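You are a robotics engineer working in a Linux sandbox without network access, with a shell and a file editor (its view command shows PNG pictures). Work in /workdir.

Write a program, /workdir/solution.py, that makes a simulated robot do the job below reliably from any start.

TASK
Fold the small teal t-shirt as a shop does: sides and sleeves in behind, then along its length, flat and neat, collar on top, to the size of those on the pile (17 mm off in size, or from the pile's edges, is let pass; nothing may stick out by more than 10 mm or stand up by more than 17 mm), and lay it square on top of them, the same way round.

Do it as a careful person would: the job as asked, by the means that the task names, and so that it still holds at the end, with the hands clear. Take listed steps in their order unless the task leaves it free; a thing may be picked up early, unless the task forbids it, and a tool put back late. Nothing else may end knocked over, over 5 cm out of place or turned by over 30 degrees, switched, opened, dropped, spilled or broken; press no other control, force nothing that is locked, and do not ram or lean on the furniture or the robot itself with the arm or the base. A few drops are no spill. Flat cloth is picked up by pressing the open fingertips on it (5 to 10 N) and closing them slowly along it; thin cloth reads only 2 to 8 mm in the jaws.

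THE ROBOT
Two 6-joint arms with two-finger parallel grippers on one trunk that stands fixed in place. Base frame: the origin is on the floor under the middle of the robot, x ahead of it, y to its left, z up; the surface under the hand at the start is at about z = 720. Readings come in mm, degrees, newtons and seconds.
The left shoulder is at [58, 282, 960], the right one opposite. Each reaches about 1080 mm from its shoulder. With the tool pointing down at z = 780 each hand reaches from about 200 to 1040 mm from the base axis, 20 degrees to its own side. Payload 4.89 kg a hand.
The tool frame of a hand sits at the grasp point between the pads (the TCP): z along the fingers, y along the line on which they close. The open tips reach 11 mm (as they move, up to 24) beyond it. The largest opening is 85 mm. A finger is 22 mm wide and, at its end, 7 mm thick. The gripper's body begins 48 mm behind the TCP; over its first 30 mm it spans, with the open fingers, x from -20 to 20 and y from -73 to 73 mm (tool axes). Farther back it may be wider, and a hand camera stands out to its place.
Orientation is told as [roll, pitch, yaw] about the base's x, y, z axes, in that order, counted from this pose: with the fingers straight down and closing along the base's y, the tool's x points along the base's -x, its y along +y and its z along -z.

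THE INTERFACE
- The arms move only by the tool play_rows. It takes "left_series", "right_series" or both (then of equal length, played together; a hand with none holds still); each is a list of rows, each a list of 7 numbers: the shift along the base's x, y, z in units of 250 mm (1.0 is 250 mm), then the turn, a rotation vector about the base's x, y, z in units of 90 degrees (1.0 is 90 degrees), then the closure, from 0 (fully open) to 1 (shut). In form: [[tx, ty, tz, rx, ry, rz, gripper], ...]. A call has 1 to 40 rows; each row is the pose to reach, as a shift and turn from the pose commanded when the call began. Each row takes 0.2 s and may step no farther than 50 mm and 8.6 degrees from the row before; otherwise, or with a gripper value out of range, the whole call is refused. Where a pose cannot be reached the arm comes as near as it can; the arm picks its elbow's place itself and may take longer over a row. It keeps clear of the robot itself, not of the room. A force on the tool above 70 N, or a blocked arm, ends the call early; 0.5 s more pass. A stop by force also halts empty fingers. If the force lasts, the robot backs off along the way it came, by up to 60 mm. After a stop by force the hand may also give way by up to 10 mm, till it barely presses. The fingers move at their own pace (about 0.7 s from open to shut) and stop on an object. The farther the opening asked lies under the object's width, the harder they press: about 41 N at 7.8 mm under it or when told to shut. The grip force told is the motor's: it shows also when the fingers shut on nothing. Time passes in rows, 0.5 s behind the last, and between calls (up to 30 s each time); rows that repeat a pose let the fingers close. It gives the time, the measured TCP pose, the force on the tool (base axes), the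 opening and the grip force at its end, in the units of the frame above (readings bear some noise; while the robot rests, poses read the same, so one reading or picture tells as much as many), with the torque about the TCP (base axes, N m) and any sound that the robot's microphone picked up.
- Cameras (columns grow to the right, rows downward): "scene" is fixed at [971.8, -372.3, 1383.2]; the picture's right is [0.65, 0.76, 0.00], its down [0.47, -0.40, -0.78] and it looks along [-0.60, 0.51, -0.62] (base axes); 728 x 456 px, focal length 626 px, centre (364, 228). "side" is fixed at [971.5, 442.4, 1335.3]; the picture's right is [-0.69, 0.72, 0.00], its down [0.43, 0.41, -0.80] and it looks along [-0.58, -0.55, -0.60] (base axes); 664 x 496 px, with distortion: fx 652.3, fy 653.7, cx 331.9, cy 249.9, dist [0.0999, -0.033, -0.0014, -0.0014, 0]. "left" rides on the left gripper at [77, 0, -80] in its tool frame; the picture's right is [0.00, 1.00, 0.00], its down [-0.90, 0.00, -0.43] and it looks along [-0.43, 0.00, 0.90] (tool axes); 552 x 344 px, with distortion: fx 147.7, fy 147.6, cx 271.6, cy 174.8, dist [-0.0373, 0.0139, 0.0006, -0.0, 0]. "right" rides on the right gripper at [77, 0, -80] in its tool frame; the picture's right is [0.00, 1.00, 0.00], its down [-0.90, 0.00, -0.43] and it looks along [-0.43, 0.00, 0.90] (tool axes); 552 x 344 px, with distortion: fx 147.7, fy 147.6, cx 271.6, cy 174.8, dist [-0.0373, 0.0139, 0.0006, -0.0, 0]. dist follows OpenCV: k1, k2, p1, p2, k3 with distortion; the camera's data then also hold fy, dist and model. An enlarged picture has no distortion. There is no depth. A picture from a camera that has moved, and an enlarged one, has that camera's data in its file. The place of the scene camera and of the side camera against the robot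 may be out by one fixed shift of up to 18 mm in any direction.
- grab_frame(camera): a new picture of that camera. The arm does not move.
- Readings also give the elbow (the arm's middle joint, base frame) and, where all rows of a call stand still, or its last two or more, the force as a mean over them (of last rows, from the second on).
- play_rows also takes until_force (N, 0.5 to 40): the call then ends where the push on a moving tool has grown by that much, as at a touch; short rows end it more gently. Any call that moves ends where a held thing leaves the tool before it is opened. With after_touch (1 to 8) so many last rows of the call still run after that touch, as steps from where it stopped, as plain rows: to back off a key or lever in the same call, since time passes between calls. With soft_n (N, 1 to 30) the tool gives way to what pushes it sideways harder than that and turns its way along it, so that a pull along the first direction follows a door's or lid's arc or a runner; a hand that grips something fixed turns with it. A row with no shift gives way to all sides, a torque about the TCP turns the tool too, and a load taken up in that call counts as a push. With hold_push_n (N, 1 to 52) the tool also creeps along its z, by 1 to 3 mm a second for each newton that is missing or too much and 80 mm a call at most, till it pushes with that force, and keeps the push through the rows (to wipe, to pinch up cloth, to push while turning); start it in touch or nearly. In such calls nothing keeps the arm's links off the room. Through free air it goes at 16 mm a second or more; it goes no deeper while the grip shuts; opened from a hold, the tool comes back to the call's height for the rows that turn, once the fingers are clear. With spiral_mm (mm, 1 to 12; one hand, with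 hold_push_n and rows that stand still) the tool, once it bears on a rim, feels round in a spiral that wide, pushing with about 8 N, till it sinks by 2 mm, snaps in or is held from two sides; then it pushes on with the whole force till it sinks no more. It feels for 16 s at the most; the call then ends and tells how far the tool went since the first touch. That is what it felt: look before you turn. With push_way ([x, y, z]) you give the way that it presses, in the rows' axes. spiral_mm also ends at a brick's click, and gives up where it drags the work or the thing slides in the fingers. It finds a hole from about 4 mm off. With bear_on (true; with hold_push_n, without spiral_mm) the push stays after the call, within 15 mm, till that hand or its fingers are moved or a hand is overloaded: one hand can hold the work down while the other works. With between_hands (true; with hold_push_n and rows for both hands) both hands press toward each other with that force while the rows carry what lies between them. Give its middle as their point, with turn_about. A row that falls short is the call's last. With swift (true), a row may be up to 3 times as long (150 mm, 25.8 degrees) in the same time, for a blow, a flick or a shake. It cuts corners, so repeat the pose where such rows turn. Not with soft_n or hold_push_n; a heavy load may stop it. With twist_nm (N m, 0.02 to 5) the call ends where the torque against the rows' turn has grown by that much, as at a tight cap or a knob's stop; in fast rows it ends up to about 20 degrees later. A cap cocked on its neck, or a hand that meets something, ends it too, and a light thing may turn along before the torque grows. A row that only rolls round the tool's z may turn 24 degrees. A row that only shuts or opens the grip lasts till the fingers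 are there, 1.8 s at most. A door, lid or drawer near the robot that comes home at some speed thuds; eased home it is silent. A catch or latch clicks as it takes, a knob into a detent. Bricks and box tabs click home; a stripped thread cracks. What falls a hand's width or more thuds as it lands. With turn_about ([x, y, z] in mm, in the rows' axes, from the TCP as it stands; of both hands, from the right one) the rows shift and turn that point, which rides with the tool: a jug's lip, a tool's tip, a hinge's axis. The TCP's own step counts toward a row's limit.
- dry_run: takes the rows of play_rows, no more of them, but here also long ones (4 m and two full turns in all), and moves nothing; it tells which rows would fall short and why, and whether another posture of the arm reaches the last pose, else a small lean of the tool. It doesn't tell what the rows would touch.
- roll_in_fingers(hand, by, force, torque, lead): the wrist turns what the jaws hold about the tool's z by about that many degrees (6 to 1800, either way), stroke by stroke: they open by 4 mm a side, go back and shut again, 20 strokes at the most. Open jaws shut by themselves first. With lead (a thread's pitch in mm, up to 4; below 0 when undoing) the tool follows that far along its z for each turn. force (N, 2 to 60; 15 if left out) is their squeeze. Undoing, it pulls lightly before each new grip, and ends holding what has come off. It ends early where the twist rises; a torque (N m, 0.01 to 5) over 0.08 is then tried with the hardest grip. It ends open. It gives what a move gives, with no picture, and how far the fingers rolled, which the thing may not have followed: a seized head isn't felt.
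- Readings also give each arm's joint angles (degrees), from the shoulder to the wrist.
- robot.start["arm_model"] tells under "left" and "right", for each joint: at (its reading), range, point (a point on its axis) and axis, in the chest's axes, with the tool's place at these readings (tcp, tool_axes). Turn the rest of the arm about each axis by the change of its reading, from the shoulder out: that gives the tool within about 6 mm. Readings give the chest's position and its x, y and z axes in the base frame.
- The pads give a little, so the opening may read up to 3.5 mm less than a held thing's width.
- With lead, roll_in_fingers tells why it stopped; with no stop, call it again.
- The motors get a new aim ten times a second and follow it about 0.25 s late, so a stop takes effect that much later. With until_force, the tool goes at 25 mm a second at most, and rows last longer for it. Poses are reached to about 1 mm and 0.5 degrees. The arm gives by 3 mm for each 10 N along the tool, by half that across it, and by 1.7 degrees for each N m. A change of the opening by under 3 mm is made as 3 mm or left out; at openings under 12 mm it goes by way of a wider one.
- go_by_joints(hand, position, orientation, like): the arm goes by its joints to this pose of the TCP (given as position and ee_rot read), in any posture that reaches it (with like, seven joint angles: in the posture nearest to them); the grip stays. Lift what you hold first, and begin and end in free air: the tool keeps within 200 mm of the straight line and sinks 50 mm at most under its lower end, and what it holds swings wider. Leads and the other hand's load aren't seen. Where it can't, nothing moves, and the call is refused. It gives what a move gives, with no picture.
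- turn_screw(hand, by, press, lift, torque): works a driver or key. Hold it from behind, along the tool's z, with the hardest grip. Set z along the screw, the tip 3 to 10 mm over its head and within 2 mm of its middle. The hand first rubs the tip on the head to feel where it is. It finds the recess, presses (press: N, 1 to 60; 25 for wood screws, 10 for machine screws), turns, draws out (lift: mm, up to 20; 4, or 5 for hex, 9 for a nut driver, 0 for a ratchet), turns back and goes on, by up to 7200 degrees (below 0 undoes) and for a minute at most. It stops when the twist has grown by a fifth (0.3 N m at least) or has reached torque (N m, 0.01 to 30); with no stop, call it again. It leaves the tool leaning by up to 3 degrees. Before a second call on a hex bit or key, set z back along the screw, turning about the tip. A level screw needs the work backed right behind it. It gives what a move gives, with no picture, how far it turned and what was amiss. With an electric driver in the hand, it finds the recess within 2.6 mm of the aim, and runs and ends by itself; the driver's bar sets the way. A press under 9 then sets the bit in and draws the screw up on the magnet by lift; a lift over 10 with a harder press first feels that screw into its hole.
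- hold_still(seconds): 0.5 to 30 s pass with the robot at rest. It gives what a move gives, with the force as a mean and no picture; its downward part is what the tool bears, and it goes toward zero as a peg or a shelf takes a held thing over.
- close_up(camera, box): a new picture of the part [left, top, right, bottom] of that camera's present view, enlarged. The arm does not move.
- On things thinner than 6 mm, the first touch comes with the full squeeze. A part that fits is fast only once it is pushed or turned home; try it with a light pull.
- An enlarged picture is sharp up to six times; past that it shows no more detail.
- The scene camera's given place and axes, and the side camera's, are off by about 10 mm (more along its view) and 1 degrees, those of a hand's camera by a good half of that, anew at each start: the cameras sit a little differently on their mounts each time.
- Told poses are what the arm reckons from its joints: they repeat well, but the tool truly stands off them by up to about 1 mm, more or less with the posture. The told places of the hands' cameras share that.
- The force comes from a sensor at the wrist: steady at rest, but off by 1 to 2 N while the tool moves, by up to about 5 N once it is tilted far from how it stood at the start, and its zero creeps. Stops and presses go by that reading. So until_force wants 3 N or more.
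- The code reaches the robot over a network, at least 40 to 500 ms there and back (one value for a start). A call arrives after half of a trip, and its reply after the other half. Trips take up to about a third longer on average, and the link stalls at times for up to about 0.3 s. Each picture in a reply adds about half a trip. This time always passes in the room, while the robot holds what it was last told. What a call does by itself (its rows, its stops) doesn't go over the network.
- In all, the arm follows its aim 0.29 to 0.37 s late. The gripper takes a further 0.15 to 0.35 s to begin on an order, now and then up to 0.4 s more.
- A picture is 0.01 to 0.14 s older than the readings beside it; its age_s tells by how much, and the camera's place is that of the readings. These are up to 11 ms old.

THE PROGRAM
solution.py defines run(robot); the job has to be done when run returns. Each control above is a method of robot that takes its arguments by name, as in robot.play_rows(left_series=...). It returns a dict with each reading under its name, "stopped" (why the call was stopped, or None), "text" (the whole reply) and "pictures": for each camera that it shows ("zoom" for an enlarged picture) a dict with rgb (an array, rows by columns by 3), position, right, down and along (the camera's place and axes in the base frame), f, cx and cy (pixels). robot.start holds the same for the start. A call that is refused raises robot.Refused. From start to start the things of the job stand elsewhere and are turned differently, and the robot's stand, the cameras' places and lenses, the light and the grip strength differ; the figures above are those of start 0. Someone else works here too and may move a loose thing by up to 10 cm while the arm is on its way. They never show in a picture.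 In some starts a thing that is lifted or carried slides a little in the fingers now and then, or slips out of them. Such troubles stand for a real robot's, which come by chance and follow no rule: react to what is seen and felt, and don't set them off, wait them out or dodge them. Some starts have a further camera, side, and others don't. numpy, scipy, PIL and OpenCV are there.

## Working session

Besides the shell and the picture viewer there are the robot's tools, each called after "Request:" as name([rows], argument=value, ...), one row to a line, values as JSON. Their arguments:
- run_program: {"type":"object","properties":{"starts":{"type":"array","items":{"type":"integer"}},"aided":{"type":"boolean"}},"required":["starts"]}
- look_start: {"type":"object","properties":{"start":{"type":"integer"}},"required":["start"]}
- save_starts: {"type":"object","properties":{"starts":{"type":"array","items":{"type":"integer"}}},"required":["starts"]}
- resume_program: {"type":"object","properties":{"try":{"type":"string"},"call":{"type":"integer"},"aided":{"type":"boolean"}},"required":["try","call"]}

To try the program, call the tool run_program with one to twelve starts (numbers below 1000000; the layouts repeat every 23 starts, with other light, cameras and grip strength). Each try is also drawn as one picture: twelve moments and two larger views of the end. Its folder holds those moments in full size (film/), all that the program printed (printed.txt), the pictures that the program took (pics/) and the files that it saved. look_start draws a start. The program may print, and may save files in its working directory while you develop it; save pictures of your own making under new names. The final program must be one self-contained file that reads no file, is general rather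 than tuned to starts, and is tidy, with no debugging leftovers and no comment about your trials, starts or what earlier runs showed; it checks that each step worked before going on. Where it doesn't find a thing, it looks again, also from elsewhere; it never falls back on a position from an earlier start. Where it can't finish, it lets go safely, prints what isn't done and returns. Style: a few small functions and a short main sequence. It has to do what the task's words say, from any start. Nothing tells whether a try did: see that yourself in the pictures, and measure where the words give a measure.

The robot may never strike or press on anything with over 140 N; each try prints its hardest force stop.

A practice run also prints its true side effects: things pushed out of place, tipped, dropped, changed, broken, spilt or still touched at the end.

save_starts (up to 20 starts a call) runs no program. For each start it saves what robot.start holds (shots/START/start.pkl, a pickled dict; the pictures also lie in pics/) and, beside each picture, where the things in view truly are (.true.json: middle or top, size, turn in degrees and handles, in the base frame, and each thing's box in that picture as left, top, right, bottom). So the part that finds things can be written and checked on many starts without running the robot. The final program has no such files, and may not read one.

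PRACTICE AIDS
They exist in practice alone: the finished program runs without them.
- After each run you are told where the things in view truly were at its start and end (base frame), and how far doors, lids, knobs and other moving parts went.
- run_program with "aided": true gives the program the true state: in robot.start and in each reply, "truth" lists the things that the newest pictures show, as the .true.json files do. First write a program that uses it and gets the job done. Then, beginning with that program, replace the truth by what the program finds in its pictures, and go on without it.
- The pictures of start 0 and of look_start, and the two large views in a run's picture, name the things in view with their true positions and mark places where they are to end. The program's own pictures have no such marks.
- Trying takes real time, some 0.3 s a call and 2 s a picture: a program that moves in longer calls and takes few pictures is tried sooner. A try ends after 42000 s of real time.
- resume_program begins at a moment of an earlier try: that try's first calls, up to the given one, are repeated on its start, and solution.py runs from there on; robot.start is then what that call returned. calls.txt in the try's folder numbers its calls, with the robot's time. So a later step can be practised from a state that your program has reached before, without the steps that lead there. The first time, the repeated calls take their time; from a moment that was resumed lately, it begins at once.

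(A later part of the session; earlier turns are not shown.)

```bash
cd /workdir/dev; cat p_act.py
```

```text
# ---------------------------------------------------------------- looking

def parked(hand):
    return pose((250, 385 * SIDE[hand]), 300, gap=OPEN)


def approach(arms, spots):
    """Brings hands to these poses from above, once the other hand, unless it holds cloth, has gone aside."""
    ways = {hand: [arms.raised(hand, 90)] + [parked(hand)] * 3 for hand in HANDS if arms.at[hand][6] > 0}
    arms.move({**ways, **{hand: [arms.raised(hand, 90)] * 2 + [spot] * 2 for hand, spot in spots.items()}})


def view_from(arms, hand, spot):
    approach(arms, {hand: spot})
    return arms.picture(hand)


def look(arms, centre, hand=None, z=6, height=385):
    """The shirt's points, seen from above a place, or else from places round it."""
    for shift in [(0, 0), (-120, 0), (120, 0), (0, -150), (0, 150)]:
        spot = pose(np.add(centre, shift), height, gap=OPEN)
        eye = hand or max(HANDS, key=lambda h: arms.spare_reach(h, spot)[0])
        arms.last_view = view_from(arms, eye, spot)
        points = shirt_points(arms, arms.last_view, z)
        if points is not None:
            return points
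    raise Failed('the teal shirt is nowhere to be seen')


def look_at_pile(arms, centre, height):
    for shift in [(0, 40), (-90, 90), (90, 90), (0, 160)]:
        arms.last_view = view_from(arms, 'right', pose(np.add(centre, shift), 380, gap=OPEN))
        found = pile_points(arms, arms.last_view, height - RIM)
        if found:
            return pile_box(*found)
    raise Failed('the pile was not found')


def pile_height(arms, pictures):
    """How high the pile is, from where the rays to the middle of its top shirt meet."""
    found = [(arms.camera(picture)[0], pile_points(arms, picture, 50)) for picture in pictures]
    cameras, middles = np.array([(camera, [*pile_box(*top).centre, 50]) for camera, top in found if top]).swapaxes(0, 1)
    slopes = (middles - cameras) / (middles - cameras)[:, 2:]
    slopes -= slopes.mean(0)
    return 50 + RIM - (slopes * middles).sum() / ((slopes ** 2).sum() + 1e-4)


def first_look(arms):
    """Sets the table frame roughly, with the heap straight ahead; returns the heap's place."""
    pictures = [dict(arms.robot.start['pictures'][hand], hand=hand) for hand in HANDS]
    for yaw, lean in [(0, -20), (0, 20), (60, 0), (-60, 0), (0, 0)]:
        patches = [shirt_points(arms, p, 25, centre=(600, 0), half=(500, 800)) for p in pictures]
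        if any(patch is not None for patch in patches):
            heap = np.vstack([patch for patch in patches if patch is not None]).mean(0)
            edge = find_edge(arms, pictures, heap)
            if edge:
                arms.shift_frame(*edge)
                return np.array([np.linalg.norm(heap - edge[0]), 0])
        arms.move({hand: [pose(arms.at[hand], 385, yaw, (lean, 0), OPEN)] * 2 for hand in HANDS})
        pictures += [arms.picture(hand) for hand in HANDS]
    raise Failed("the shirt and the table's edge were not found")


def survey(arms):
    """Calibrates the cameras and sets the table frame; returns the heap's place, the pile's box and its height."""
    heap = first_look(arms)
    pictures = []
    for x, y, z, yaw, lean in [(-60, 215, 385, 0, 0), (0, 190, 330, -75, 0), (0, 230, 260, 0, 14), (0, 250, 340, 65, 0)]:
        arms.move({hand: [pose(heap + (x, y * SIDE[hand]), z, yaw * SIDE[hand], (lean, 0), OPEN)] * 2 for hand in HANDS})
        pictures += [arms.picture(hand) for hand in HANDS]
    calibrate(arms, pictures)
    edge = find_edge(arms, pictures, heap)
    if edge:
        arms.shift_frame(*edge)
    sightings = [found[0].mean(0) for found in (pile_points(arms, picture, 50) for picture in pictures) if found]
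    pile = look_at_pile(arms, np.median(sightings, 0) if sightings else (250, -350), 60)
    half = (abs(pile.axis[0]) * pile.width + abs(pile.axis[1]) * pile.length) / 2
    arms.wall[1] = table_end(arms, pictures[1::2], pile.centre[1] - half - 25) - WALL_GAP
    pictures += [arms.last_view, view_from(arms, 'right', pose(pile.centre + (0, 170), 350, gap=OPEN))]
    height = pile_height(arms, pictures)
    pile = look_at_pile(arms, pile.centre, height)
    leftmost = left_bound(arms, pictures[::2], 200) - SPAN / 2 - 25
    between_arms = (arms.base['left'][1] + arms.base['right'][1]) / 2
    lane = min(max(between_arms, pile.centre[1] + half + SPAN / 2 + 45), leftmost)
    arms.wall[1] -= lane
    arms.shift_frame((0, lane), 0)
    return heap - (0, lane), pile._replace(centre=pile.centre - (0, lane)), height


# ---------------------------------------------------------------- handling cloth

def over_edge(arms, hand, grip, bite):
    """The pose with the open fingertips pressed down, one on the table and one inside the cloth's edge."""
    z = np.interp(bite.gap, [30, 47], [-0.4, -1.4])
    for swing in (0, 15, -15, 30, -30, 45, -45):
        outward = toward(heading(grip.outward) + swing)
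        lean = grip.lean - outward * bite.tilt
        target = pose(grip.edge - grip.outward * (bite.depth - bite.gap / 2), z, jaw_yaw(outward, grip.yaw), lean, bite.gap)
        target = arms.leaned(hand, target, perp(outward), 16)[0]
        if arms.spare_reach(hand, target)[0] > 10:
            stretch = target[4:6] - lean
            return target + pose(unit(stretch) * min(6, np.linalg.norm(stretch) / 2), 0)    # it stands on the fingers' corners
    raise Failed(f'the {hand} hand does not reach the cloth')


def seen_closely(arms, hand, grip):
    """The grip, set on the cloth's edge or corner as the hovering hand sees it."""
    points = shirt_points(arms, arms.picture(hand), centre=grip.edge, half=(70, 70), res=1.0)
    if points is not None:
        ahead, aside = (points - grip.edge) @ grip.outward, np.abs((points - grip.edge) @ perp(grip.outward))
        best = np.argmax(ahead - 0.6 * aside - 99 * (aside > 15))
        if abs(ahead[best]) < 30 and aside[best] <= 15:
            return grip._replace(edge=points[best])
    return grip


def pinch(arms, grips, bite, refine=True):
    """Presses the open fingertips across the cloth's edge, shuts them and lifts a little; retries a miss."""
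    if any(np.linalg.norm(a.edge - b.edge) < 110 for a, b in combinations(grips.values(), 2)):
        raise Failed('the places to pinch lie too close together')
    for deeper in (0, 5, 10):
        approach(arms, {hand: over_edge(arms, hand, grip, bite) + pose((0, 0), 110) for hand, grip in grips.items()})
        down = {hand: over_edge(arms, hand, seen_closely(arms, hand, grip) if refine else grip,
                                bite._replace(depth=bite.depth + deeper, gap=bite.gap + deeper)) for hand, grip in grips.items()}
        if not arms.move({hand: [spot + pose((0, 0), 18), spot, spot] for hand, spot in down.items()}, step=[48, 11, 48]):
            continue
        ease = {hand: (-grip.outward * bite.shove, np.clip((arms.push(hand) - bite.force) * 0.33, -2.5, 3))
                for hand, grip in grips.items()}
        arms.move({hand: [arms.shifted(hand, xy, up), arms.shifted(hand, xy, up, 0), arms.shifted(hand, xy, 17, 0)]
                   for hand, (xy, up) in ease.items()})
        grips = {hand: grip for hand, grip in grips.items() if not arms.holds(hand)}
        if not grips:
            return
    raise Failed('the cloth could not be pinched')


def let_go(arms, onward, gap=28, up=70):
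    """Opens the hands and draws them off the cloth, each along its own way."""
    arms.move({hand: [arms.shifted(hand, gap=gap), arms.shifted(hand, way * 26, 6, gap), arms.shifted(hand, way * 34, up, gap)]
               for hand, way in onward.items()})


def carry(arms, ways, step=48):
    """Moves hands that hold cloth, and checks that they got there and still hold it."""
    if not arms.move(ways, step):
        raise Failed('an arm was stopped while carrying the shirt')
    if not all(arms.holds(hand) for hand in ways):
        raise Failed('the shirt slipped from the fingers')


def hang_and_lay(arms, span, goal, yaws):
    """Lifts the shirt clear, pulls it taut and drags it in over the table's edge; returns how far short it ended."""
    def abreast(*stations):
        return {hand: [pose((x, goal[1] + SIDE[hand] * span / 2), z, yaws[hand], (lean, 0)) for x, z, lean in stations]
                for hand in HANDS}

    carry(arms, {hand: [arms.raised(hand, 110), *way] for hand, way in abreast((0, 450, 0)).items()})
    arms.move({hand: [arms.shifted(hand, LEFT * SIDE[hand] * 60)] for hand in HANDS}, step=3, until_force=3)
    span = arms.at['left'][1] - arms.at['right'][1] - 5
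    last = goal[0]
    while last > 0 and not all(arms.reaches(hand, way[0], 36) for hand, way in abreast((last, 8, -15)).items()):
        last -= 10
    for out, low in [(-80, 110), (-70, 190), (-50, 260), (-10, 320), (50, 340)]:
        dip = [(out - 10, 380, 0), (out, low, 0), (out + 10 + low, 40, -15)]
        if arms.can_move(abreast(*dip)):
            break
    carry(arms, abreast(*dip, (last, 8, -15)))
    return goal[0] - last


def drag_on(arms, distance):
    """Finishes a lay that one arm cannot reach to: the other drags by the middle of the leading edge."""
    hand = max(HANDS, key=lambda h: arms.spare_reach(h, pose(arms.at[h], 0))[0])
    middle = (arms.at['left'][:2] + arms.at['right'][:2]) / 2
    let_go(arms, {hand: AHEAD}, 44)
    points = look(arms, middle + (-60, SIDE[hand] * 120), hand)
    pinch(arms, {hand: Grip(extreme(points[np.abs(points[:, 1] - middle[1]) < 8], AHEAD), AHEAD, -90 * SIDE[hand])}, HEM)
    let_go(arms, {OTHER[hand]: AHEAD}, 44)
    carry(arms, {hand: [pose(arms.at[hand][:2] + AHEAD * distance, 8, arms.at[hand][3], (-15, 0))]})
    let_go(arms, {hand: AHEAD}, 44)


def lay_out(arms, span, goal, yaws):
    short = hang_and_lay(arms, span, goal, yaws)
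    if short > 45:
        drag_on(arms, short)
    else:
        let_go(arms, {hand: AHEAD for hand in HANDS}, TUNE['lay_gap'], 150)


def turn_over(arms, targets, height):
    """Carries the held edges over in an arc."""
    reach = max(np.linalg.norm(target[:2] - arms.at[hand][:2]) for hand, target in targets.items())
    share = np.linspace(0, 1, int(reach / 35) + 3)[1:, None]
    along, up = share / 2 + (1 - np.cos(np.pi * share)) / 4, pose((0, 0), height - 16) * np.abs(np.sin(np.pi * share)) ** 0.6
    carry(arms, {hand: list(arms.at[hand] + (target - arms.at[hand]) * along + up) for hand, target in targets.items()})


# ---------------------------------------------------------------- spreading

FACING = {hand: -90 * SIDE[hand] for hand in HANDS}


def take_heap(arms, points):
    """Pinches the two tips of the shirt that lie farthest apart, and returns the distance between the hands."""
    hull = cv2.convexHull(points.astype(np.float32))[:, 0]
    tips = sorted(max(combinations(hull, 2), key=lambda pair: np.linalg.norm(pair[0] - pair[1])), key=lambda tip: -tip[1])
    across = -perp(unit(tips[0] - tips[1]))
    grips = {}
    for hand, tip, inset in zip(HANDS, tips, (20, 28)):
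        middle = tip + inset * unit(points[np.linalg.norm(points - tip, axis=1) < 55].mean(0) - tip)
        grips[hand] = Grip(middle, across, heading(across) + FACING[hand], perp(across) * -8 * SIDE[hand])
    pinch(arms, grips, HEAP, refine=False)
    return np.linalg.norm(arms.at['left'][:2] - arms.at['right'][:2])


def open_up(arms, points):
    """Shakes the heap out by its tips, then by its sleeves, so that it lies open with the hem near."""
    hang_and_lay(arms, take_heap(arms, points), (400, 0), FACING)
    held = arms.at['left'][:2]
    let_go(arms, {'left': AHEAD}, 44)
    points = look(arms, (held[0] - 170, held[1] + 30), 'left')
    distance = np.linalg.norm(points - held, axis=1)
    sleeve = extreme(points[(distance > 130) & (distance < 205)], unit((-0.3, 1)))
    pinch(arms, {'left': Grip(sleeve + AHEAD * 12, LEFT, 0)}, LOOSE_SLEEVE)
    lay_out(arms, 370, (400, 0), FACING)


def hem_place(arms, pile):
    """Where the hem is to lie: far in but in easy reach, with the shirt clear of the pile."""
    def drawback(place):
        end, lane = place
        gap = min(clearance(pile, (x, lane - (SPAN / 2 if x < end - 290 else 165))) for x in range(0, end, 20))
        strain = max(20 - arms.spare_reach(hand, pose((end + 10, lane + 85 * SIDE[hand]), 0))[0] for hand in HANDS)
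        return (3 * max(0, 50 - gap) + np.interp(strain, [30, 110, 400], [0, 50, 1200])
                + np.interp(end, [390, 430, 480], [65, 20, 0]) - 0.1 * lane)

    return min(product(range(390, 481, 10), range(-100, 1, 10)), key=drawback)


def hem_corners(points, outward):
    """The corners of the edge that faces this way, by the side they lie on."""
    corners = {hand: extreme(points, outward + LEFT * SIDE[hand] * 0.8) for hand in HANDS}
    if not 250 < np.linalg.norm(corners['left'] - corners['right']) < 360:
        raise Failed('the hem does not lie open')
    return corners


def lay_by_hem(arms, points, way, goal):
    """Takes the hem, which faces this way, by its corners and lays the shirt out again, collar near."""
    corners = hem_corners(points, way)
    along = unit(corners['left'] - corners['right'])
    outward = -perp(along) * way[0]
    pinch(arms, {hand: Grip(corners[hand] - along * SIDE[hand] * 16, outward, FACING[hand]) for hand in HANDS}, HEM)
    lay_out(arms, 260, goal, FACING)


def turn_by_hem(arms, points, goal):
    """Takes each near hem corner with the opposite hand and lays the shirt out again, collar near, same face up."""
    corners = hem_corners(points, -AHEAD)
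    outward = perp(unit(corners['left'] - corners['right']))
    first = max(HANDS, key=lambda h: arms.spare_reach(h, pose(corners[h] + AHEAD * 250, 0))[0]
                + arms.spare_reach(OTHER[h], pose(corners[h], 0))[0])
    second, side = OTHER[first], SIDE[first]
    inward = perp(outward) * -side
    pinch(arms, {first: Grip(corners[second] + inward * 16, outward, -90 * side)}, HEM._replace(**TUNE['hem']))
    start = arms.at[first]
    carry(arms, {first: [pose(corners[first] + toward(heading(-inward) + side * angle) * radius, z, start[3] + side * angle)
                         for angle, radius, z in [(12, 265, 70), (45, 230, 130), (85, 230, 120)]]})
    near = shirt_points(arms, view_from(arms, second, pose(corners[first], 150, -90 * side, gap=32)),
                        centre=corners[first], half=(90, 90), res=1.0)
    corner = corners[first] if near is None else extreme(near, outward + inward * 0.6)
    pinch(arms, {second: Grip(corner - inward * 16, outward, -90 * side)}, HEM._replace(**TUNE['hem']))
    middle = (arms.at[first][:2] + arms.at[second][:2]) / 2
    carry(arms, {hand: [pose(middle + toward(side * angle) * 115 * (1 if hand == first else -1), z, side * yaw)
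                        for angle, z, yaw in [(0, 200, 0 if hand == first else -40), (45, 380, 45), (90, 450, 90)]]
                 for hand in HANDS})
    lay_out(arms, 260, goal, dict.fromkeys(HANDS, 90 * side))


def body_box(points):
    """The flat shirt's box, its axis from the middle of the hem end to the middle of the collar."""
    box = fit_box(points, -AHEAD, (0.1, 0.5))
    stations = np.array([-0.3 * box.length, box.length / 2 - 20])
    middle = profile(points, box.centre, box.axis, stations).mean(1)
    slope = np.diff(middle)[0] / np.diff(stations)[0]
    return box._replace(centre=box.centre + perp(box.axis) * (middle[0] - slope * stations[0]),
                        axis=unit(box.axis + slope * perp(box.axis)))


def lies_flat(points):
    """Whether the outline is that of a spread t-shirt with the collar near."""
    body = body_box(points)
    widths = np.diff(profile(points, body.centre, body.axis, np.array([-0.4, -0.1, 0.22, 0.48]) * body.length))[:, 0]
    return (body.axis[0] < -0.97 and 420 < body.length < 465 and widths[:2].min() > 285
            and widths[2] > 370 and widths[3] < 180)


def spread(arms, heap, pile):
    """Brings the shirt to lie flat and face down, collar near; returns its points."""
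    goal = hem_place(arms, pile)
    open_up(arms, look(arms, heap, z=8, height=330))
    points = look(arms, (220, 0))
    if shows_print(arms, arms.last_view):
        lay_by_hem(arms, points, -AHEAD, goal)
    else:
        turn_by_hem(arms, points, goal)
    for tries_left in (2, 1, 0):
        points = look(arms, (goal[0] - 200, goal[1]))
        if shows_print(arms, arms.last_view):
            raise Failed('the shirt lies face up')
        if lies_flat(points):
            return points
        if tries_left:
            lay_by_hem(arms, points, AHEAD, goal)
    raise Failed('the shirt does not lie flat')


# ---------------------------------------------------------------- folding

def side_bound(points, body, hand, station):
    """How far out the cloth reaches on this hand's side, at a distance from the collar's end."""
    bounds = profile(points, body.centre, body.axis, body.length / 2 - station + np.arange(-15, 16, 5))
    return abs(np.median(bounds[:, int(hand == 'right')]))


def fold_side(arms, flat, points, hand, crease, pile):
    """Turns one side over, first by its edge, then by its sleeve, to a crease so far from the flat shirt's middle."""
    def place(station, out):
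        return body.centre + body.axis * (body.length / 2 - station) + outward * out

    def sleeve_tip(cloth):
        return extreme(cloth[(cloth - body.centre) @ body.axis > 0.05 * body.length], outward)

    body = body_box(flat)
    outward = -perp(body.axis) * SIDE[hand]
    station = body.length - TUNE['station']
    edge = side_bound(points, body, hand, station)
    pinch(arms, {hand: Grip(place(station, edge), outward, 0)}, SIDE_EDGE._replace(**TUNE['edge']))
    target = place(station - TUNE['edge_slack'], 2 * crease - edge + SIDE_EDGE.depth + TUNE['edge_roll'])
    turn_over(arms, {hand: pose(target, 16, arms.at[hand][3], outward * TUNE['edge_lean'])}, TUNE['edge_arc'])
    let_go(arms, {hand: -outward})

    tip = sleeve_tip(look(arms, body.centre, hand))
    span, inset = (tip - body.centre) @ outward, max(0, 52 - clearance(pile, tip))
    pinch(arms, {hand: Grip(tip - outward * inset, outward, 0)}, SLEEVE._replace(**TUNE['sleeve']), refine=not inset)
    station = np.clip((place(0, 0) - sleeve_tip(flat)) @ body.axis - TUNE['sleeve_up'], 75, 110)
    target = pose(place(station, 2 * crease - span + SLEEVE.depth + inset + TUNE['sleeve_short']), 24, arms.at[hand][3])
    turn_over(arms, {hand: target}, TUNE['arc'])
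    near = shirt_points(arms, arms.wide_picture(hand), centre=place(120, crease), half=(130, 70), res=1.0)
    excess = 0 if near is None else side_bound(near, body, hand, 85) + TUNE['flatten'] - crease
    carry(arms, {hand: [target + pose(-outward * np.clip(2 * excess, 0, 70), 0, 0, outward * TUNE['sleeve_lean'])]})
    let_go(arms, {hand: -outward})


def fold_sides(arms, flat, pile):
    """Folds both sides in, to the pile's width; returns the strip's points."""
    body, crease = body_box(flat), (pile.width - TUNE['narrower']) / 2
    fold_side(arms, flat, flat, 'left', crease, pile)
    points = look(arms, body.centre)
    done = np.mean([side_bound(points, body, 'left', station) for station in (70, 110, 150)])
    fold_side(arms, flat, points, 'right', crease + np.clip((crease - done) / 2, -5, 4), pile)
    points = look(arms, body.centre, z=10)
    if np.ptp(points @ perp(fit_box(points, -AHEAD).axis)) > pile.width + 60:
        raise Failed('the sides did not stay folded')
    return points


def fold_length(arms, points, pile):
    """Turns the hem over onto the collar end, by its corners; returns the packet's box, its axis toward the crease."""
    strip = fit_box(points, -AHEAD, (0.5, 0.87))
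    sideways = {hand: -perp(strip.axis) * SIDE[hand] for hand in HANDS}
    corners = {hand: extreme(points, way - strip.axis) for hand, way in sideways.items()}
    pinch(arms, {hand: Grip(corners[hand], unit(way - strip.axis), FACING[hand] / 2) for hand, way in sideways.items()},
          CORNER._replace(**TUNE['corner']))
    apart = (arms.at['left'][:2] - arms.at['right'][:2]) @ sideways['left']
    crease = strip.centre + strip.axis * (strip.length / 2 - pile.length - TUNE['short'])
    onward = {hand: unit(way + strip.axis) for hand, way in sideways.items()}
    turn_over(arms, {hand: pose(crease + strip.axis * ((crease - arms.at[hand][:2]) @ strip.axis) + way * apart / 2, TUNE['length_z'],
                                arms.at[hand][3] - 70 * SIDE[hand], onward[hand] * -TUNE['length_lean'])
                     for hand, way in sideways.items()}, TUNE['length_arc'])
    let_go(arms, onward)
    along = (look(arms, strip.centre + strip.axis * strip.length / 4, z=14, height=300) - strip.centre) @ strip.axis
    ends = np.percentile(along, (1, 99.9)) + [-3, 2]
    if ends[1] - ends[0] > pile.length + 60:
        raise Failed('the length fold did not hold')
    return Box(strip.centre + strip.axis * ends.mean(), -strip.axis, ends[1] - ends[0], strip.width)


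# ---------------------------------------------------------------- stacking

def stack(arms, packet, pile, height):
    """Lifts the folded shirt by its crease and lays it on the pile from the far edge, so that the collar comes on top."""
    def abreast(box, *stations):
        def spot(hand, along, up, lean):
            skew, across = holds[hand]
            hanging = np.interp(up, [26, 60], [0, 1])
            return pose(box.centre + box.axis * (along - skew * (1 - hanging)) + perp(box.axis) * across, height + up + skew * hanging,
                        heading(box.axis) + FACING[hand], box.axis * lean - perp(box.axis) * 5 * SIDE[hand])

        return {hand: [spot(hand, *station) for station in stations] for hand in HANDS}

    def farthest():
        return next((along for along in range(140, 0, -5) if all(
            arms.reaches(hand, way[0], 80) for hand, way in abreast(pile, (along + 4, 215, 20)).items())), 0)

    holds = {hand: [0, TUNE['hold'] * SIDE[hand]] for hand in HANDS}
    if farthest() < 125:
        holds['left'][1] = packet.width / 2 - 12
    pinch(arms, {hand: Grip(way[0][:2], packet.axis, way[0][3], way[0][4:6])
                 for hand, way in abreast(packet, (packet.length / 2, 0, 0)).items()}, CREASE._replace(**TUNE['crease']))
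    middle = np.mean([arms.at[hand][:2] for hand in HANDS], 0)
    holds = {hand: ((arms.at[hand][:2] - middle) @ packet.axis, (arms.at[hand][:2] - packet.centre) @ perp(packet.axis))
             for hand in HANDS}
    far, last = farthest(), TUNE['fin'] - packet.length / 2
    note('   = far', far)
    carry(arms, abreast(packet, (80, 70, 0), (30, 190, 0), (30, 260, 0)), 35)
    ending = [(last + 75, 90, 35), (last + 28, 26, 45), (last, 20, 45)]
    if far < TUNE['fling_below']:
        ways = abreast(pile, (far - 135, 245, 20), (far, 225, 20), (far - 30, 188, 20), (far - 55, 148, 20), *ending)
        for hand, way in ways.items():
            lean = arms.leaned(hand, way[1])[0, 4:6]
            for spot in way[:4]:
                spot[4:6] = lean * max(1, 50 / np.linalg.norm(lean))
        carry(arms, {hand: [way[0] + pose((0, 0), 15), way[0]] for hand, way in ways.items()}, 35)
        carry(arms, {hand: way[1:] for hand, way in ways.items()}, [49] * 3 + [22] * 3)
    else:
        carry(arms, abreast(pile, (far - 60, 260, 20), (far, 255, 20), (far, 185, 20), (last + 140, 165, 25), *ending), [35, 35, 20] + [22] * 4)
    let_go(arms, dict.fromkeys(HANDS, -pile.axis), 26)


def pat(arms, pile, height):
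    """Presses the corners of the crease down."""
    spots = {hand: pose(pile.centre - pile.axis * (pile.length / 2 - TUNE['pat_in']) + perp(pile.axis) * SIDE[hand] * (pile.width / 2 - TUNE['pat_in']),
                        height, heading(pile.axis) + FACING[hand], pile.axis * 12 - perp(pile.axis) * 8 * SIDE[hand], 12) for hand in HANDS}
    arms.move({hand: [spot + pose((0, 0), up) for up in (75, 40, TUNE['pat_z'], TUNE['pat_z'])] for hand, spot in spots.items()}, step=[48, 48, 12, 12])
    arms.move({hand: [spot + pose((0, 0), 80)] for hand, spot in spots.items()})


def check_result(arms, pile, height):
    points = look(arms, pile.centre + (0, 30), 'right', z=height + 12, height=380) - pile.centre
    for way, size in [(pile.axis, pile.length), (perp(pile.axis), pile.width)]:
        ends = np.percentile(points @ way, (0.1, 99.9))
        if max(abs(ends[1] - ends[0] - size), *np.abs(np.abs(ends) - size / 2)) > TOLERANCE:
            raise Failed("the shirt lies on the pile, but is off the pile's size or edges")
    if not shows_print(arms, arms.last_view):
        raise Failed('the shirt lies on the pile, but not with its front on top')


def withdraw(arms):
    """Sets down what the hands still hold and takes them clear."""
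    holding = [hand for hand in HANDS if arms.at[hand][6] == 0]
    if holding:
        middle = np.mean([arms.at[hand][:2] for hand in holding], 0)
        if min(arms.at[hand][2] for hand in holding) > 120:
            arms.move({hand: [arms.shifted(hand, (200, 0) - middle, up) for up in (0, 60 - arms.at[hand][2])] for hand in holding})
        arms.move({hand: [arms.shifted(hand, gap=40)] * 2 for hand in holding})
    arms.move({hand: [arms.raised(hand, 150), parked(hand)] for hand in HANDS})


def run(robot):
    arms = Arms(robot)
    try:
        heap, pile, height = survey(arms)
        shirt = spread(arms, heap, pile)
        strip = fold_sides(arms, shirt, pile)
        packet = fold_length(arms, strip, pile)
        pile = look_at_pile(arms, pile.centre, height)
        stack(arms, packet, pile, height)
        pat(arms, pile, height)
        check_result(arms, pile, height)
    except (Failed, robot.Refused) as problem:
        print('Not done:', problem)
    withdraw(arms)
```

```bash
cd /workdir/dev; cat tail.py; cat variants.py; cat mockall.sh
```

```text
# ================================================================ dev only
import time, json, traceback, inspect
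TUNE = dict(hem={}, edge={}, sleeve={}, corner={}, crease={}, lay_gap=32, station=55, edge_slack=4, edge_roll=-8, edge_lean=25, edge_arc=50,
            sleeve_up=3, sleeve_short=14, arc=100, flatten=1, sleeve_lean=45, narrower=7, short=2, length_z=26, length_lean=35, length_arc=140,
            hold=66, fin=26, pat_in=20, pat_z=9, fling_below=130)
VARIANTS = {}
#VARIANTS#
_T0 = time.time()
_ARMS = []


def note(*a):
    with open('log.txt', 'a') as f:
        print(*a, file=f)


class Spy:
    def __init__(s, robot):
        s.r, s.start, s.Refused, s.n, s.last = robot, robot.start, robot.Refused, 0, None
        s.truth(robot.start)

    def truth(s, r):
        for t in r.get('truth', []) or []:
            if 'teal' in t['name'] and _ARMS:
                L = lambda p: np.round(_ARMS[0].local(p)).astype(int).tolist()
                line = f"      T {[L(p) for p in t.get('own_corners', [])]} neck {L(t['neck']) if 'neck' in t else None} open {t.get('lies_open')} top {t.get('top_z')}"
                if line != s.last:
                    note(line)
                s.last = line

    def __getattr__(s, name):
        def call(**k):
            r = getattr(s.r, name)(**k)
            s.n += 1
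            who = '>'.join(f.function for f in inspect.stack()[1:7][::-1] if f.function not in ('g', '<lambda>', 'carried', 'laid', 'turned', 'move', 'run', '_run', 'carry', 'picture', '<module>', '<listcomp>', '<dictcomp>'))
            if name == 'play_rows':
                a = _ARMS[0]
                keep = a.reading, dict(a.at)
                a.reading = r
                out = []
                for h in HANDS:
                    if h + '_series' in k:
                        a.resync(h)
                        out.append(f"{h[0]}{np.round(a.at[h][:6]).astype(int).tolist()} F{r[h + '_force']} w{r[h + '_grip_width']}".replace(', ', ' '))
                a.reading, a.at = keep
                note(f"{s.n} [{time.time() - _T0:.0f}s t={r['t']:.1f}] {who}", *out, (r['stopped'] or '')[:60],
                     [l[:150] for l in r['text'].split('\n') if 'short' in l] or '')
            elif name == 'dry_run':
                note(s.n, 'dry', r['text'][:130])
            else:
                note(s.n, name, k.get('camera'), who)
            s.truth(r)
            return r
        return call


_init, _run = Arms.__init__, run


def _spy_init(s, robot):
    _ARMS[:] = [s]
    _init(s, robot)


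Arms.__init__ = _spy_init
_shift = Arms.shift_frame


def _spy_shift(s, *a):
    _shift(s, *a)
    note('FRAME', json.dumps([s.origin.round(1).tolist(), round(float(s.turn.as_rotvec(degrees=True)[2]), 2),
                              {h: m.round(2).tolist() for h, m in s.mount.items()}]))


Arms.shift_frame = _spy_shift


def _tell(name):
    f = globals()[name]

    def g(*a, **k):
        r = f(*a, **k)
        with np.printoptions(precision=2, suppress=True):
            note('   =', name, str(r).replace('array', '').replace('np.float64', '')[:260])
        return r
    globals()[name] = g


for _n in ('survey', 'look_at_pile', 'hem_place', 'lies_flat', 'hem_corners', 'seen_closely', 'hang_and_lay', 'side_bound', 'table_end', 'pile_height'):
    _tell(_n)


def _shot():
    r = _ARMS[0].robot
    r.grab_frame(camera='side' if 'side' in r.start['pictures'] else 'scene')


def _zoom(point, size=260):
    a = _ARMS[0]
    for cam in ('scene', 'side'):
        c = a.robot.start['pictures'].get(cam)
        if c and 'position' in c:
            d = a.turn.apply(point) + a.origin - c['position']
            u, v, w = [d @ np.array(c[k]) for k in ('right', 'down', 'along')]
            x, y, r = c['cx'] + c['f'] * u / w, c['cy'] + c['f'] * v / w, c['f'] * size / w
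            H, W = c['rgb'].shape[:2]
            box = [int(max(0, x - r)), int(max(0, y - r * .8)), int(min(W, x + r)), int(min(H, y + r * .8))]
            if box[2] - box[0] > 40 and box[3] - box[1] > 40:
                try:
                    a.robot.close_up(camera=cam, box=box)
                except Exception as e:
                    note('zoom', e)


_carry = carry


def carry(arms, ways, *a):
    _carry(arms, ways, *a)
    who = [f.function for f in inspect.stack()[1:3]]
    if 'stack' in who and arms.at['left'][2] < 150:
        p = np.mean([arms.at[h][:3] for h in ways], 0)
        _zoom(np.r_[p[:2] + (60 * (p[2] < 120), 0), max(p[2] - 110, 40)], 200)


_stack, _pat, _fold_side = stack, pat, fold_side


def print(*a):
    note('PRINT', *a)


def note(*a):
    with open('log.txt', 'a') as f:
        f.write(' '.join(map(str, a)) + '\n')


def _stereo(arms, pile, height):
    for dx, dy in ((35, 75), (35, -5), (-35, 35)):
        spot = pose(pile.centre + (dx + 15, dy), height + 200, gap=OPEN)
        view_from(arms, 'right', spot)


def fold_side(arms, flat, points, hand, crease, pile):
    with np.printoptions(precision=3, suppress=True):
        note('   = body', body_box(flat), hand, round(crease, 1))
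    _fold_side(arms, flat, points, hand, crease, pile)


def stack(arms, packet, pile, height):
    note('   = packet', packet, pile, height)
    _stack(arms, packet, pile, height)


def pat(arms, pile, height):
    _pat(arms, pile, height)
    _stereo(arms, pile, height)
    arms.move({h: [parked(h)] for h in HANDS})
    _zoom(np.r_[pile.centre, height], 170)


def run(robot):
    key = tuple(round(x) for h in HANDS for x in robot.start[h + '_position'])
    TUNE.update(VARIANTS.get(key, {}))
    note('KEY', key, VARIANTS.get(key, {}))
    try:
        globals().get('experiment', _run)(Spy(robot))
    except Exception:
        note(traceback.format_exc())


def resumed(robot, frame):
    """Arms for a resumed try."""
    robot.start = dict(robot.start, pictures={h: dict(f=147.7, cx=271.6, cy=174.8) for h in HANDS + ('side',)})
    arms = Arms(robot)
    arms.mount = {h: np.array(m) for h, m in frame[2].items()}
    arms.shift_frame(frame[0][:2], frame[1])
    for h in HANDS:
        w = robot.start[h + '_grip_width']
        arms.at[h][6] = 0 if w < 15 else min(w, OPEN)
    return arms
V={7:dict(station=40),8:dict(station=72),12:dict(edge_arc=62),14:dict(station=40,edge_arc=62),17:dict(edge_roll=2),21:dict(station=72,edge_roll=2)}
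#!/bin/bash
cd /workdir/dev
one(){ python3 - $1 <<'P'
import sys,os
n=sys.argv[1]
sys.path.insert(0,'/workdir/dev')
src=open('/workdir/dev/mock2.py').read().replace("os.chdir('/tmp')","os.makedirs('/tmp/mk%s',exist_ok=True); os.chdir('/tmp/mk%s')"%(n,n))
exec(compile(src,'mock2','exec'),{'__name__':'__main__'})
P
}
export -f one
echo "$@" | tr ' ' '\n' | OMP_NUM_THREADS=1 xargs -P2 -I{} bash -c 'one {} > /tmp/mock_{}.txt 2>&1'
for s in "$@"; do cat /tmp/mock_$s.txt; done
```

```bash
cd /workdir/dev; cat fin.py; cat strips.py; cat stg.py; cat lg.sh; python3 fin.py 018; ls ../runs | tail -15
```

```text
import sys
from lk import *
def packet_of(L):
    m=re.findall(r'= packet Box\(centre=array\((.*?)\), axis=array\((.*?)\), length=(.*?), width=(.*?)\) Box\(centre=array\((.*?)\), axis=array\((.*?)\), length=(.*?), width=(.*?)\) (.*)',L)
    return [np.array(eval(x)) for x in m[-1]] if m else None
def framed(a,cc,aa):
    b=Arms.__new__(Arms); b.origin=a.origin+a.turn.apply([*cc,0]); b.turn=a.turn*Rotation.from_euler('z',heading(aa),degrees=True); b.mount=a.mount; return b
if __name__=='__main__':
    run=sys.argv[1]; S=sys.argv[2:] or sorted([d.split('start')[1] for d in glob.glob(f'../runs/{run}_start*')],key=int)
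    ims=[]
    for s in S:
        d=f'../runs/{run}_start{s}'; a,P=pics(d); L=open(d+'/log.txt').read(); m=packet_of(L)
        if not m: continue
        c,ax,ln,w,pc,pax,pl,pw,h=m
        pk=[p for p in P if 'fold_length' in p[1]][-1:]; fn=[p for p in P if 'check_result' in p[1]][-1:]
        if not fn: continue
        for p,cc,aa,z in((pk[0],c,ax,14),(fn[0],pc,pax,h+10)):
            im=tile(framed(a,cc,aa),p[2],p[3],(0,0),(150,125),1.0,z,f's{s}',0); cv2.rectangle(im,(125-94,150-114),(125+94,150+114),(255,255,255),1); ims.append(im)
    mont(ims,6,'v.png',(250,300))
import sys
from fin import *
exec(open('p_act.py').read())
run=sys.argv[1]; S=sys.argv[2:] or sorted([d.split('start')[1] for d in glob.glob(f'../runs/{run}_start*')],key=int); ims=[]
for s in S:
    d=f'../runs/{run}_start{s}'; a,P=pics(d); L=open(d+'/log.txt').read()
    fs=[p for p in P if p[1].startswith('fold_sides>look')]
    if len(fs)<2: continue
    p=fs[-1]; box=fit_box(shirt_points(a,dict(load(p[2]),hand=p[3]),10),-AHEAD,(0.5,0.87))
    im=tile(framed(a,box.centre,-box.axis),p[2],p[3],(0,0),(240,120),0.8,10,f's{s}',0); ims.append(im)
mont(ims,6,'v.png',(300,600))
import sys
from fin import *
exec(open('p_act.py').read())
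run=sys.argv[1]; S=sys.argv[2:]; ims=[]
for s in S:
    d=f'../runs/{run}_start{s}'; a,P=pics(d); L=open(d+'/log.txt').read()
    sp=[p for p in P if p[1].startswith('spread>look')][-1]; body=body_box(shirt_points(a,dict(load(sp[2]),hand=sp[3]),6))
    for p in [sp]+[p for p in P if 'fold_side' in p[1]][:3]:
        ims.append(tile(framed(a,body.centre,-body.axis),p[2],p[3],(0,0),(240,255),1.15,6,f's{s}',0))
mont(ims,4,'v.png',(444,418))
#!/bin/bash
f=/workdir/runs/$1/log.txt; [ -f $f ] || f=$(ls /workdir/runs/$1*/log.txt|head -1)
sed 's/\[\[//;s/\]\]//;s/, / /g;s/np.float64//g' $f | grep -v -e close_up -e seen_closely -e KEY -e FRAME -e grab_frame -e 'view_from' -e ' dry ' | cut -c1-170
017_start5
017_start6
017_start9
018_start11
018_start12
018_start14
018_start15
018_start16
018_start17
018_start19
018_start20
018_start21
018_start22
018_start7
018_start8
```

View /workdir/dev/v.png

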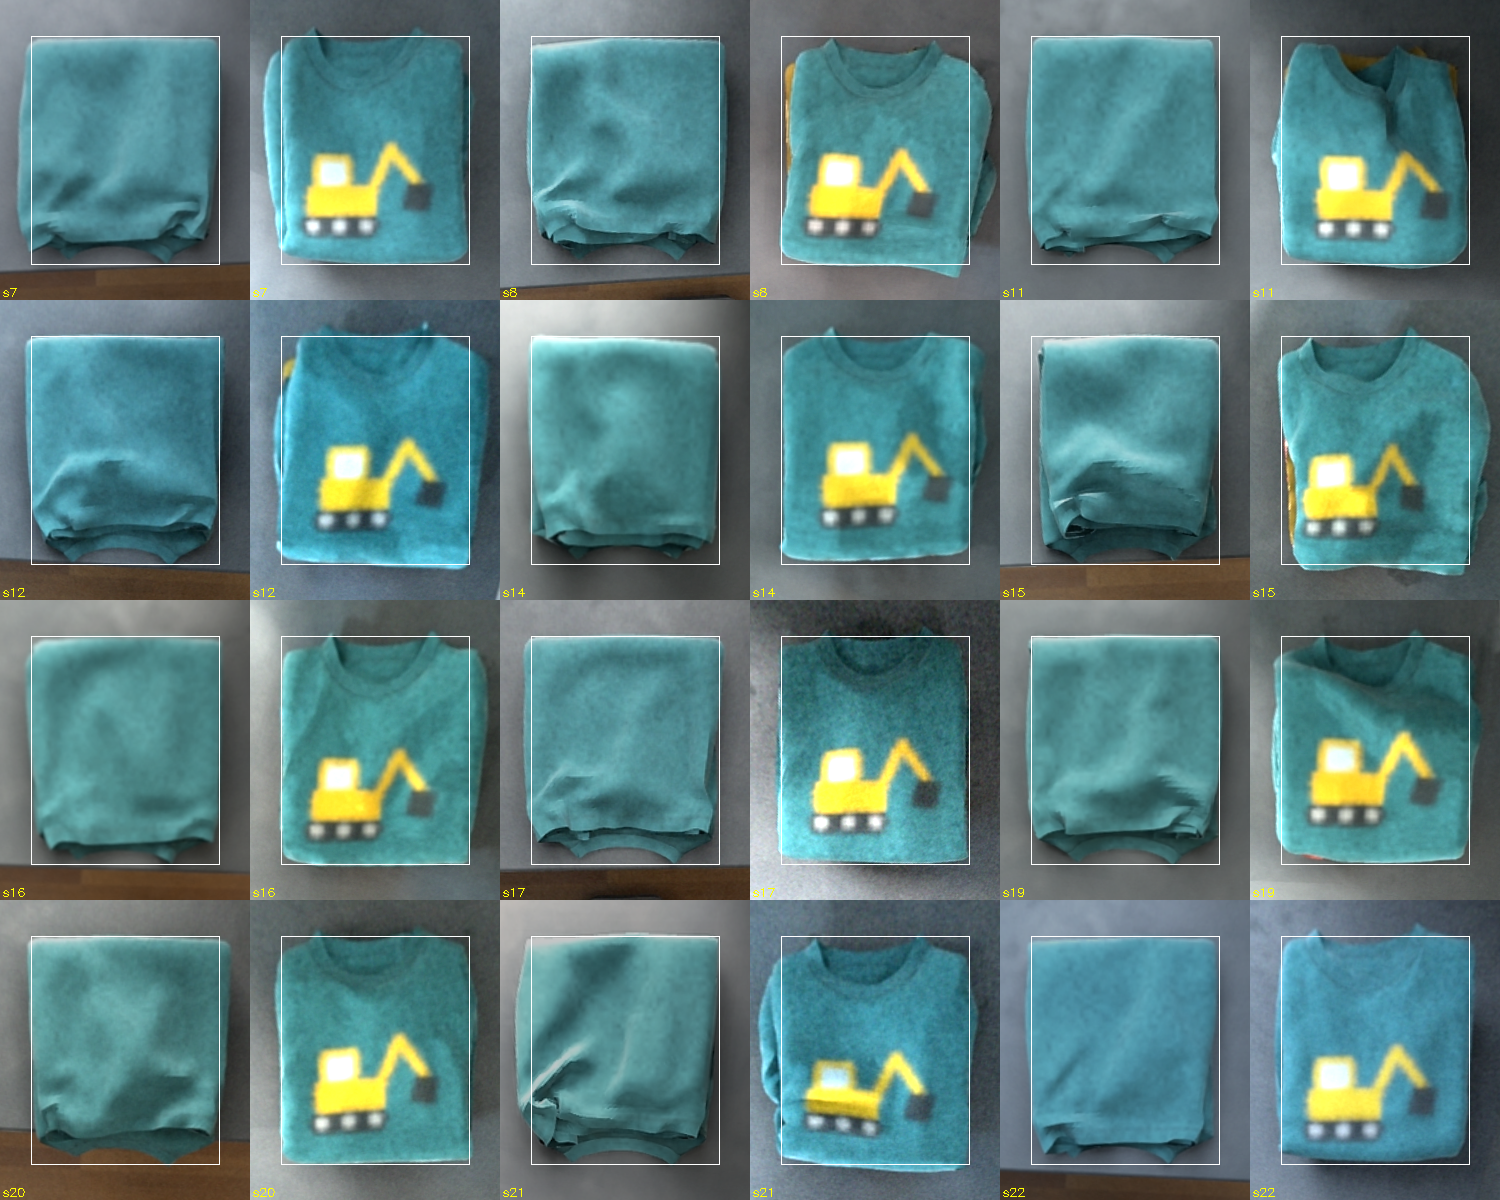

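```bash
cd /workdir/dev; python3 strips.py 018; cp v.png v2.png; python3 stg.py 018 7 16 22; cat sl.py; python3 sl.py 018
```

```text
import sys
from fin import *
exec(open('p_act.py').read())
run=sys.argv[1]; S=sys.argv[2:] or sorted([d.split('start')[1] for d in glob.glob(f'../runs/{run}_start*')],key=int); ims=[]; rows=[]
for s in S:
    d=f'../runs/{run}_start{s}'; a,P=pics(d); L=open(d+'/log.txt').read()
    fs=[p for p in P if 'fold_side' in p[1]]
    if len(fs)<4: continue
    pts=lambda p,z:shirt_points(a,dict(load(p[2]),hand=p[3]),z)
    flat=pts([p for p in P if p[1].startswith('spread>look')][-1],6); body=body_box(flat)
    for k,h in enumerate(HANDS):
        out=-perp(body.axis)*SIDE[h]; so=lambda p:(body.length/2-(p-body.centre)@body.axis,(p-body.centre)@out)
        tip=lambda c:extreme(c[(c-body.centre)@body.axis>0.05*body.length],out)
        n=int(re.search(r'^(\d+) grab_frame %s .*wide'%h,L,re.M)[1]); hp=lambda n:np.array(list(map(float,re.search(r'^%d \[.*?[lr]\[(\S+) (\S+) '%n,L,re.M).groups())))
        f=sorted(glob.glob(d+f'/pics/*_{h}.png')); f=[x for x in f if not x.endswith(f'000_{h}.png')][-1]; w=dict(load(f),hand=h)
        near=shirt_points(a,w,centre=body.centre+body.axis*(body.length/2-160)+out*90,half=(170,70),res=1.0)
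        done=pts(fs[2*k+1],10); sb=lambda c,st:side_bound(c,body,h,st)
        rows.append((h,'s%-3s%s flat %3d %3d | moved %3d %3d | pinch %3d %3d | t1 %3d %4d t2 %3d %4d | wide %3d %3d %3d | end %3d %3d %3d %3d %3d'%(s,h[0],*so(tip(flat)),*so(tip(pts(fs[2*k],6))),*so(hp(n-3)),*so(hp(n-1)),*so(hp(n+1)),*[sb(near,x) for x in(85,150,220)],*[sb(done,x) for x in(85,150,220,300,400)])))
        if len(ims)<12: ims.append(tile(framed(a,body.centre,-body.axis),f,h,(-30,0),(200,150),1.0,6,f's{s}{h[0]}',0))
for h in HANDS: print('\n'.join(r[1] for r in rows if r[0]==h))
mont(ims,6,'v.png',(300,400))
s7  l flat 107 227 | moved 154 223 | pinch 155 218 | t1 104  -11 t2 104  -49 | wide 106 101  96 | end  84  80  75  79  76
s8  l flat 118 215 | moved 168 207 | pinch 161 207 | t1 108    7 t2 109  -26 | wide 105 102  98 | end  96  92  88  86  82
s11 l flat  91 207 | moved 121 202 | pinch 132 193 | t1  90   11 t2  90   -3 | wide  96  93  69 | end  92  91  89  88  86
s12 l flat 100 204 | moved 133 194 | pinch 134 186 | t1  97   22 t2  97    6 | wide  97  98  89 | end  96  96  95  96  87
s14 l flat 105 213 | moved 135 208 | pinch 133 206 | t1 101    8 t2 101  -22 | wide 104 103  99 | end  93  91  91  91  80
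s15 l flat 105 244 | moved 155 236 | pinch 170 208 | t1 101  -22 t2 102  -44 | wide  99  92  82 | end  84  76  67  59  44
s16 l flat 106 214 | moved 133 201 | pinch 135 198 | t1 102   14 t2 103  -11 | wide 103 104 101 | end  98  98  97  94  84
s17 l flat  94 206 | moved 124 200 | pinch 124 193 | t1  91   13 t2  91    2 | wide  93  93  91 | end  94  93  95  92  85
s19 l flat  90 212 | moved 123 208 | pinch 128 200 | t1  86    8 t2  86   -1 | wide  94  93  90 | end  93  90  89  87  83
s20 l flat 100 221 | moved 144 210 | pinch 143 210 | t1  97    5 t2  97  -28 | wide 105 102  96 | end  93  93  93  92  87
s21 l flat 103 234 | moved 148 226 | pinch 151 222 | t1 100  -15 t2 101  -40 | wide  99  98  95 | end  87  85  85  88  57
s22 l flat 117 234 | moved 152 218 | pinch 151 210 | t1 109   -7 t2 109  -32 | wide 100 103  96 | end  91  90  89  87  83
s7  r flat  86 204 | moved 108 198 | pinch 109 191 | t1  83   22 t2  83   20 | wide  93  61  61 | end  93  97 100  98  89
s8  r flat  96 188 | moved 110 172 | pinch 110 163 | t1  76   38 t2  76   38 | wide  84  83  83 | end  87  91  97  95  91
s11 r flat  83 210 | moved 117 207 | pinch 118 197 | t1  80    5 t2  79   -8 | wide  94  89  86 | end  91  86  88  87  85
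s12 r flat  79 194 | moved 108 188 | pinch 108 184 | t1  76   17 t2  76    1 | wide  92  67  67 | end  88  90  92  92  86
s14 r flat  91 217 | moved 130 208 | pinch 130 191 | t1  86    4 t2  87    0 | wide  90  87  85 | end  90  86  86  84  80
s15 r flat  81 195 | moved 113 189 | pinch 114 182 | t1  78   33 t2  78   33 | wide  90  79  79 | end  88  94 100 102  97
s16 r flat  78 180 | moved 107 173 | pinch 107 168 | t1  76   35 t2  76   20 | wide  93  75  75 | end  88  90  91  87  79
s17 r flat  77 208 | moved 106 195 | pinch 108 190 | t1  74   11 t2  74    1 | wide  90  89  88 | end  91  90  93  89  88
s19 r flat  83 208 | moved 117 199 | pinch 117 190 | t1  78   14 t2  79    3 | wide  93  91  68 | end  92  92  95  93  87
s20 r flat  84 198 | moved 111 190 | pinch 111 177 | t1  80   28 t2  80    1 | wide  99  72  72 | end  91  93  96  91  82
s21 r flat  85 195 | moved 103 189 | pinch 103 183 | t1  81   25 t2  81   18 | wide  91  71  71 | end  94  96  98  97  90
s22 r flat  83 200 | moved 112 192 | pinch 113 182 | t1  79   14 t2  80   -8 | wide  96  68  68 | end  87  88  91  87  79
```

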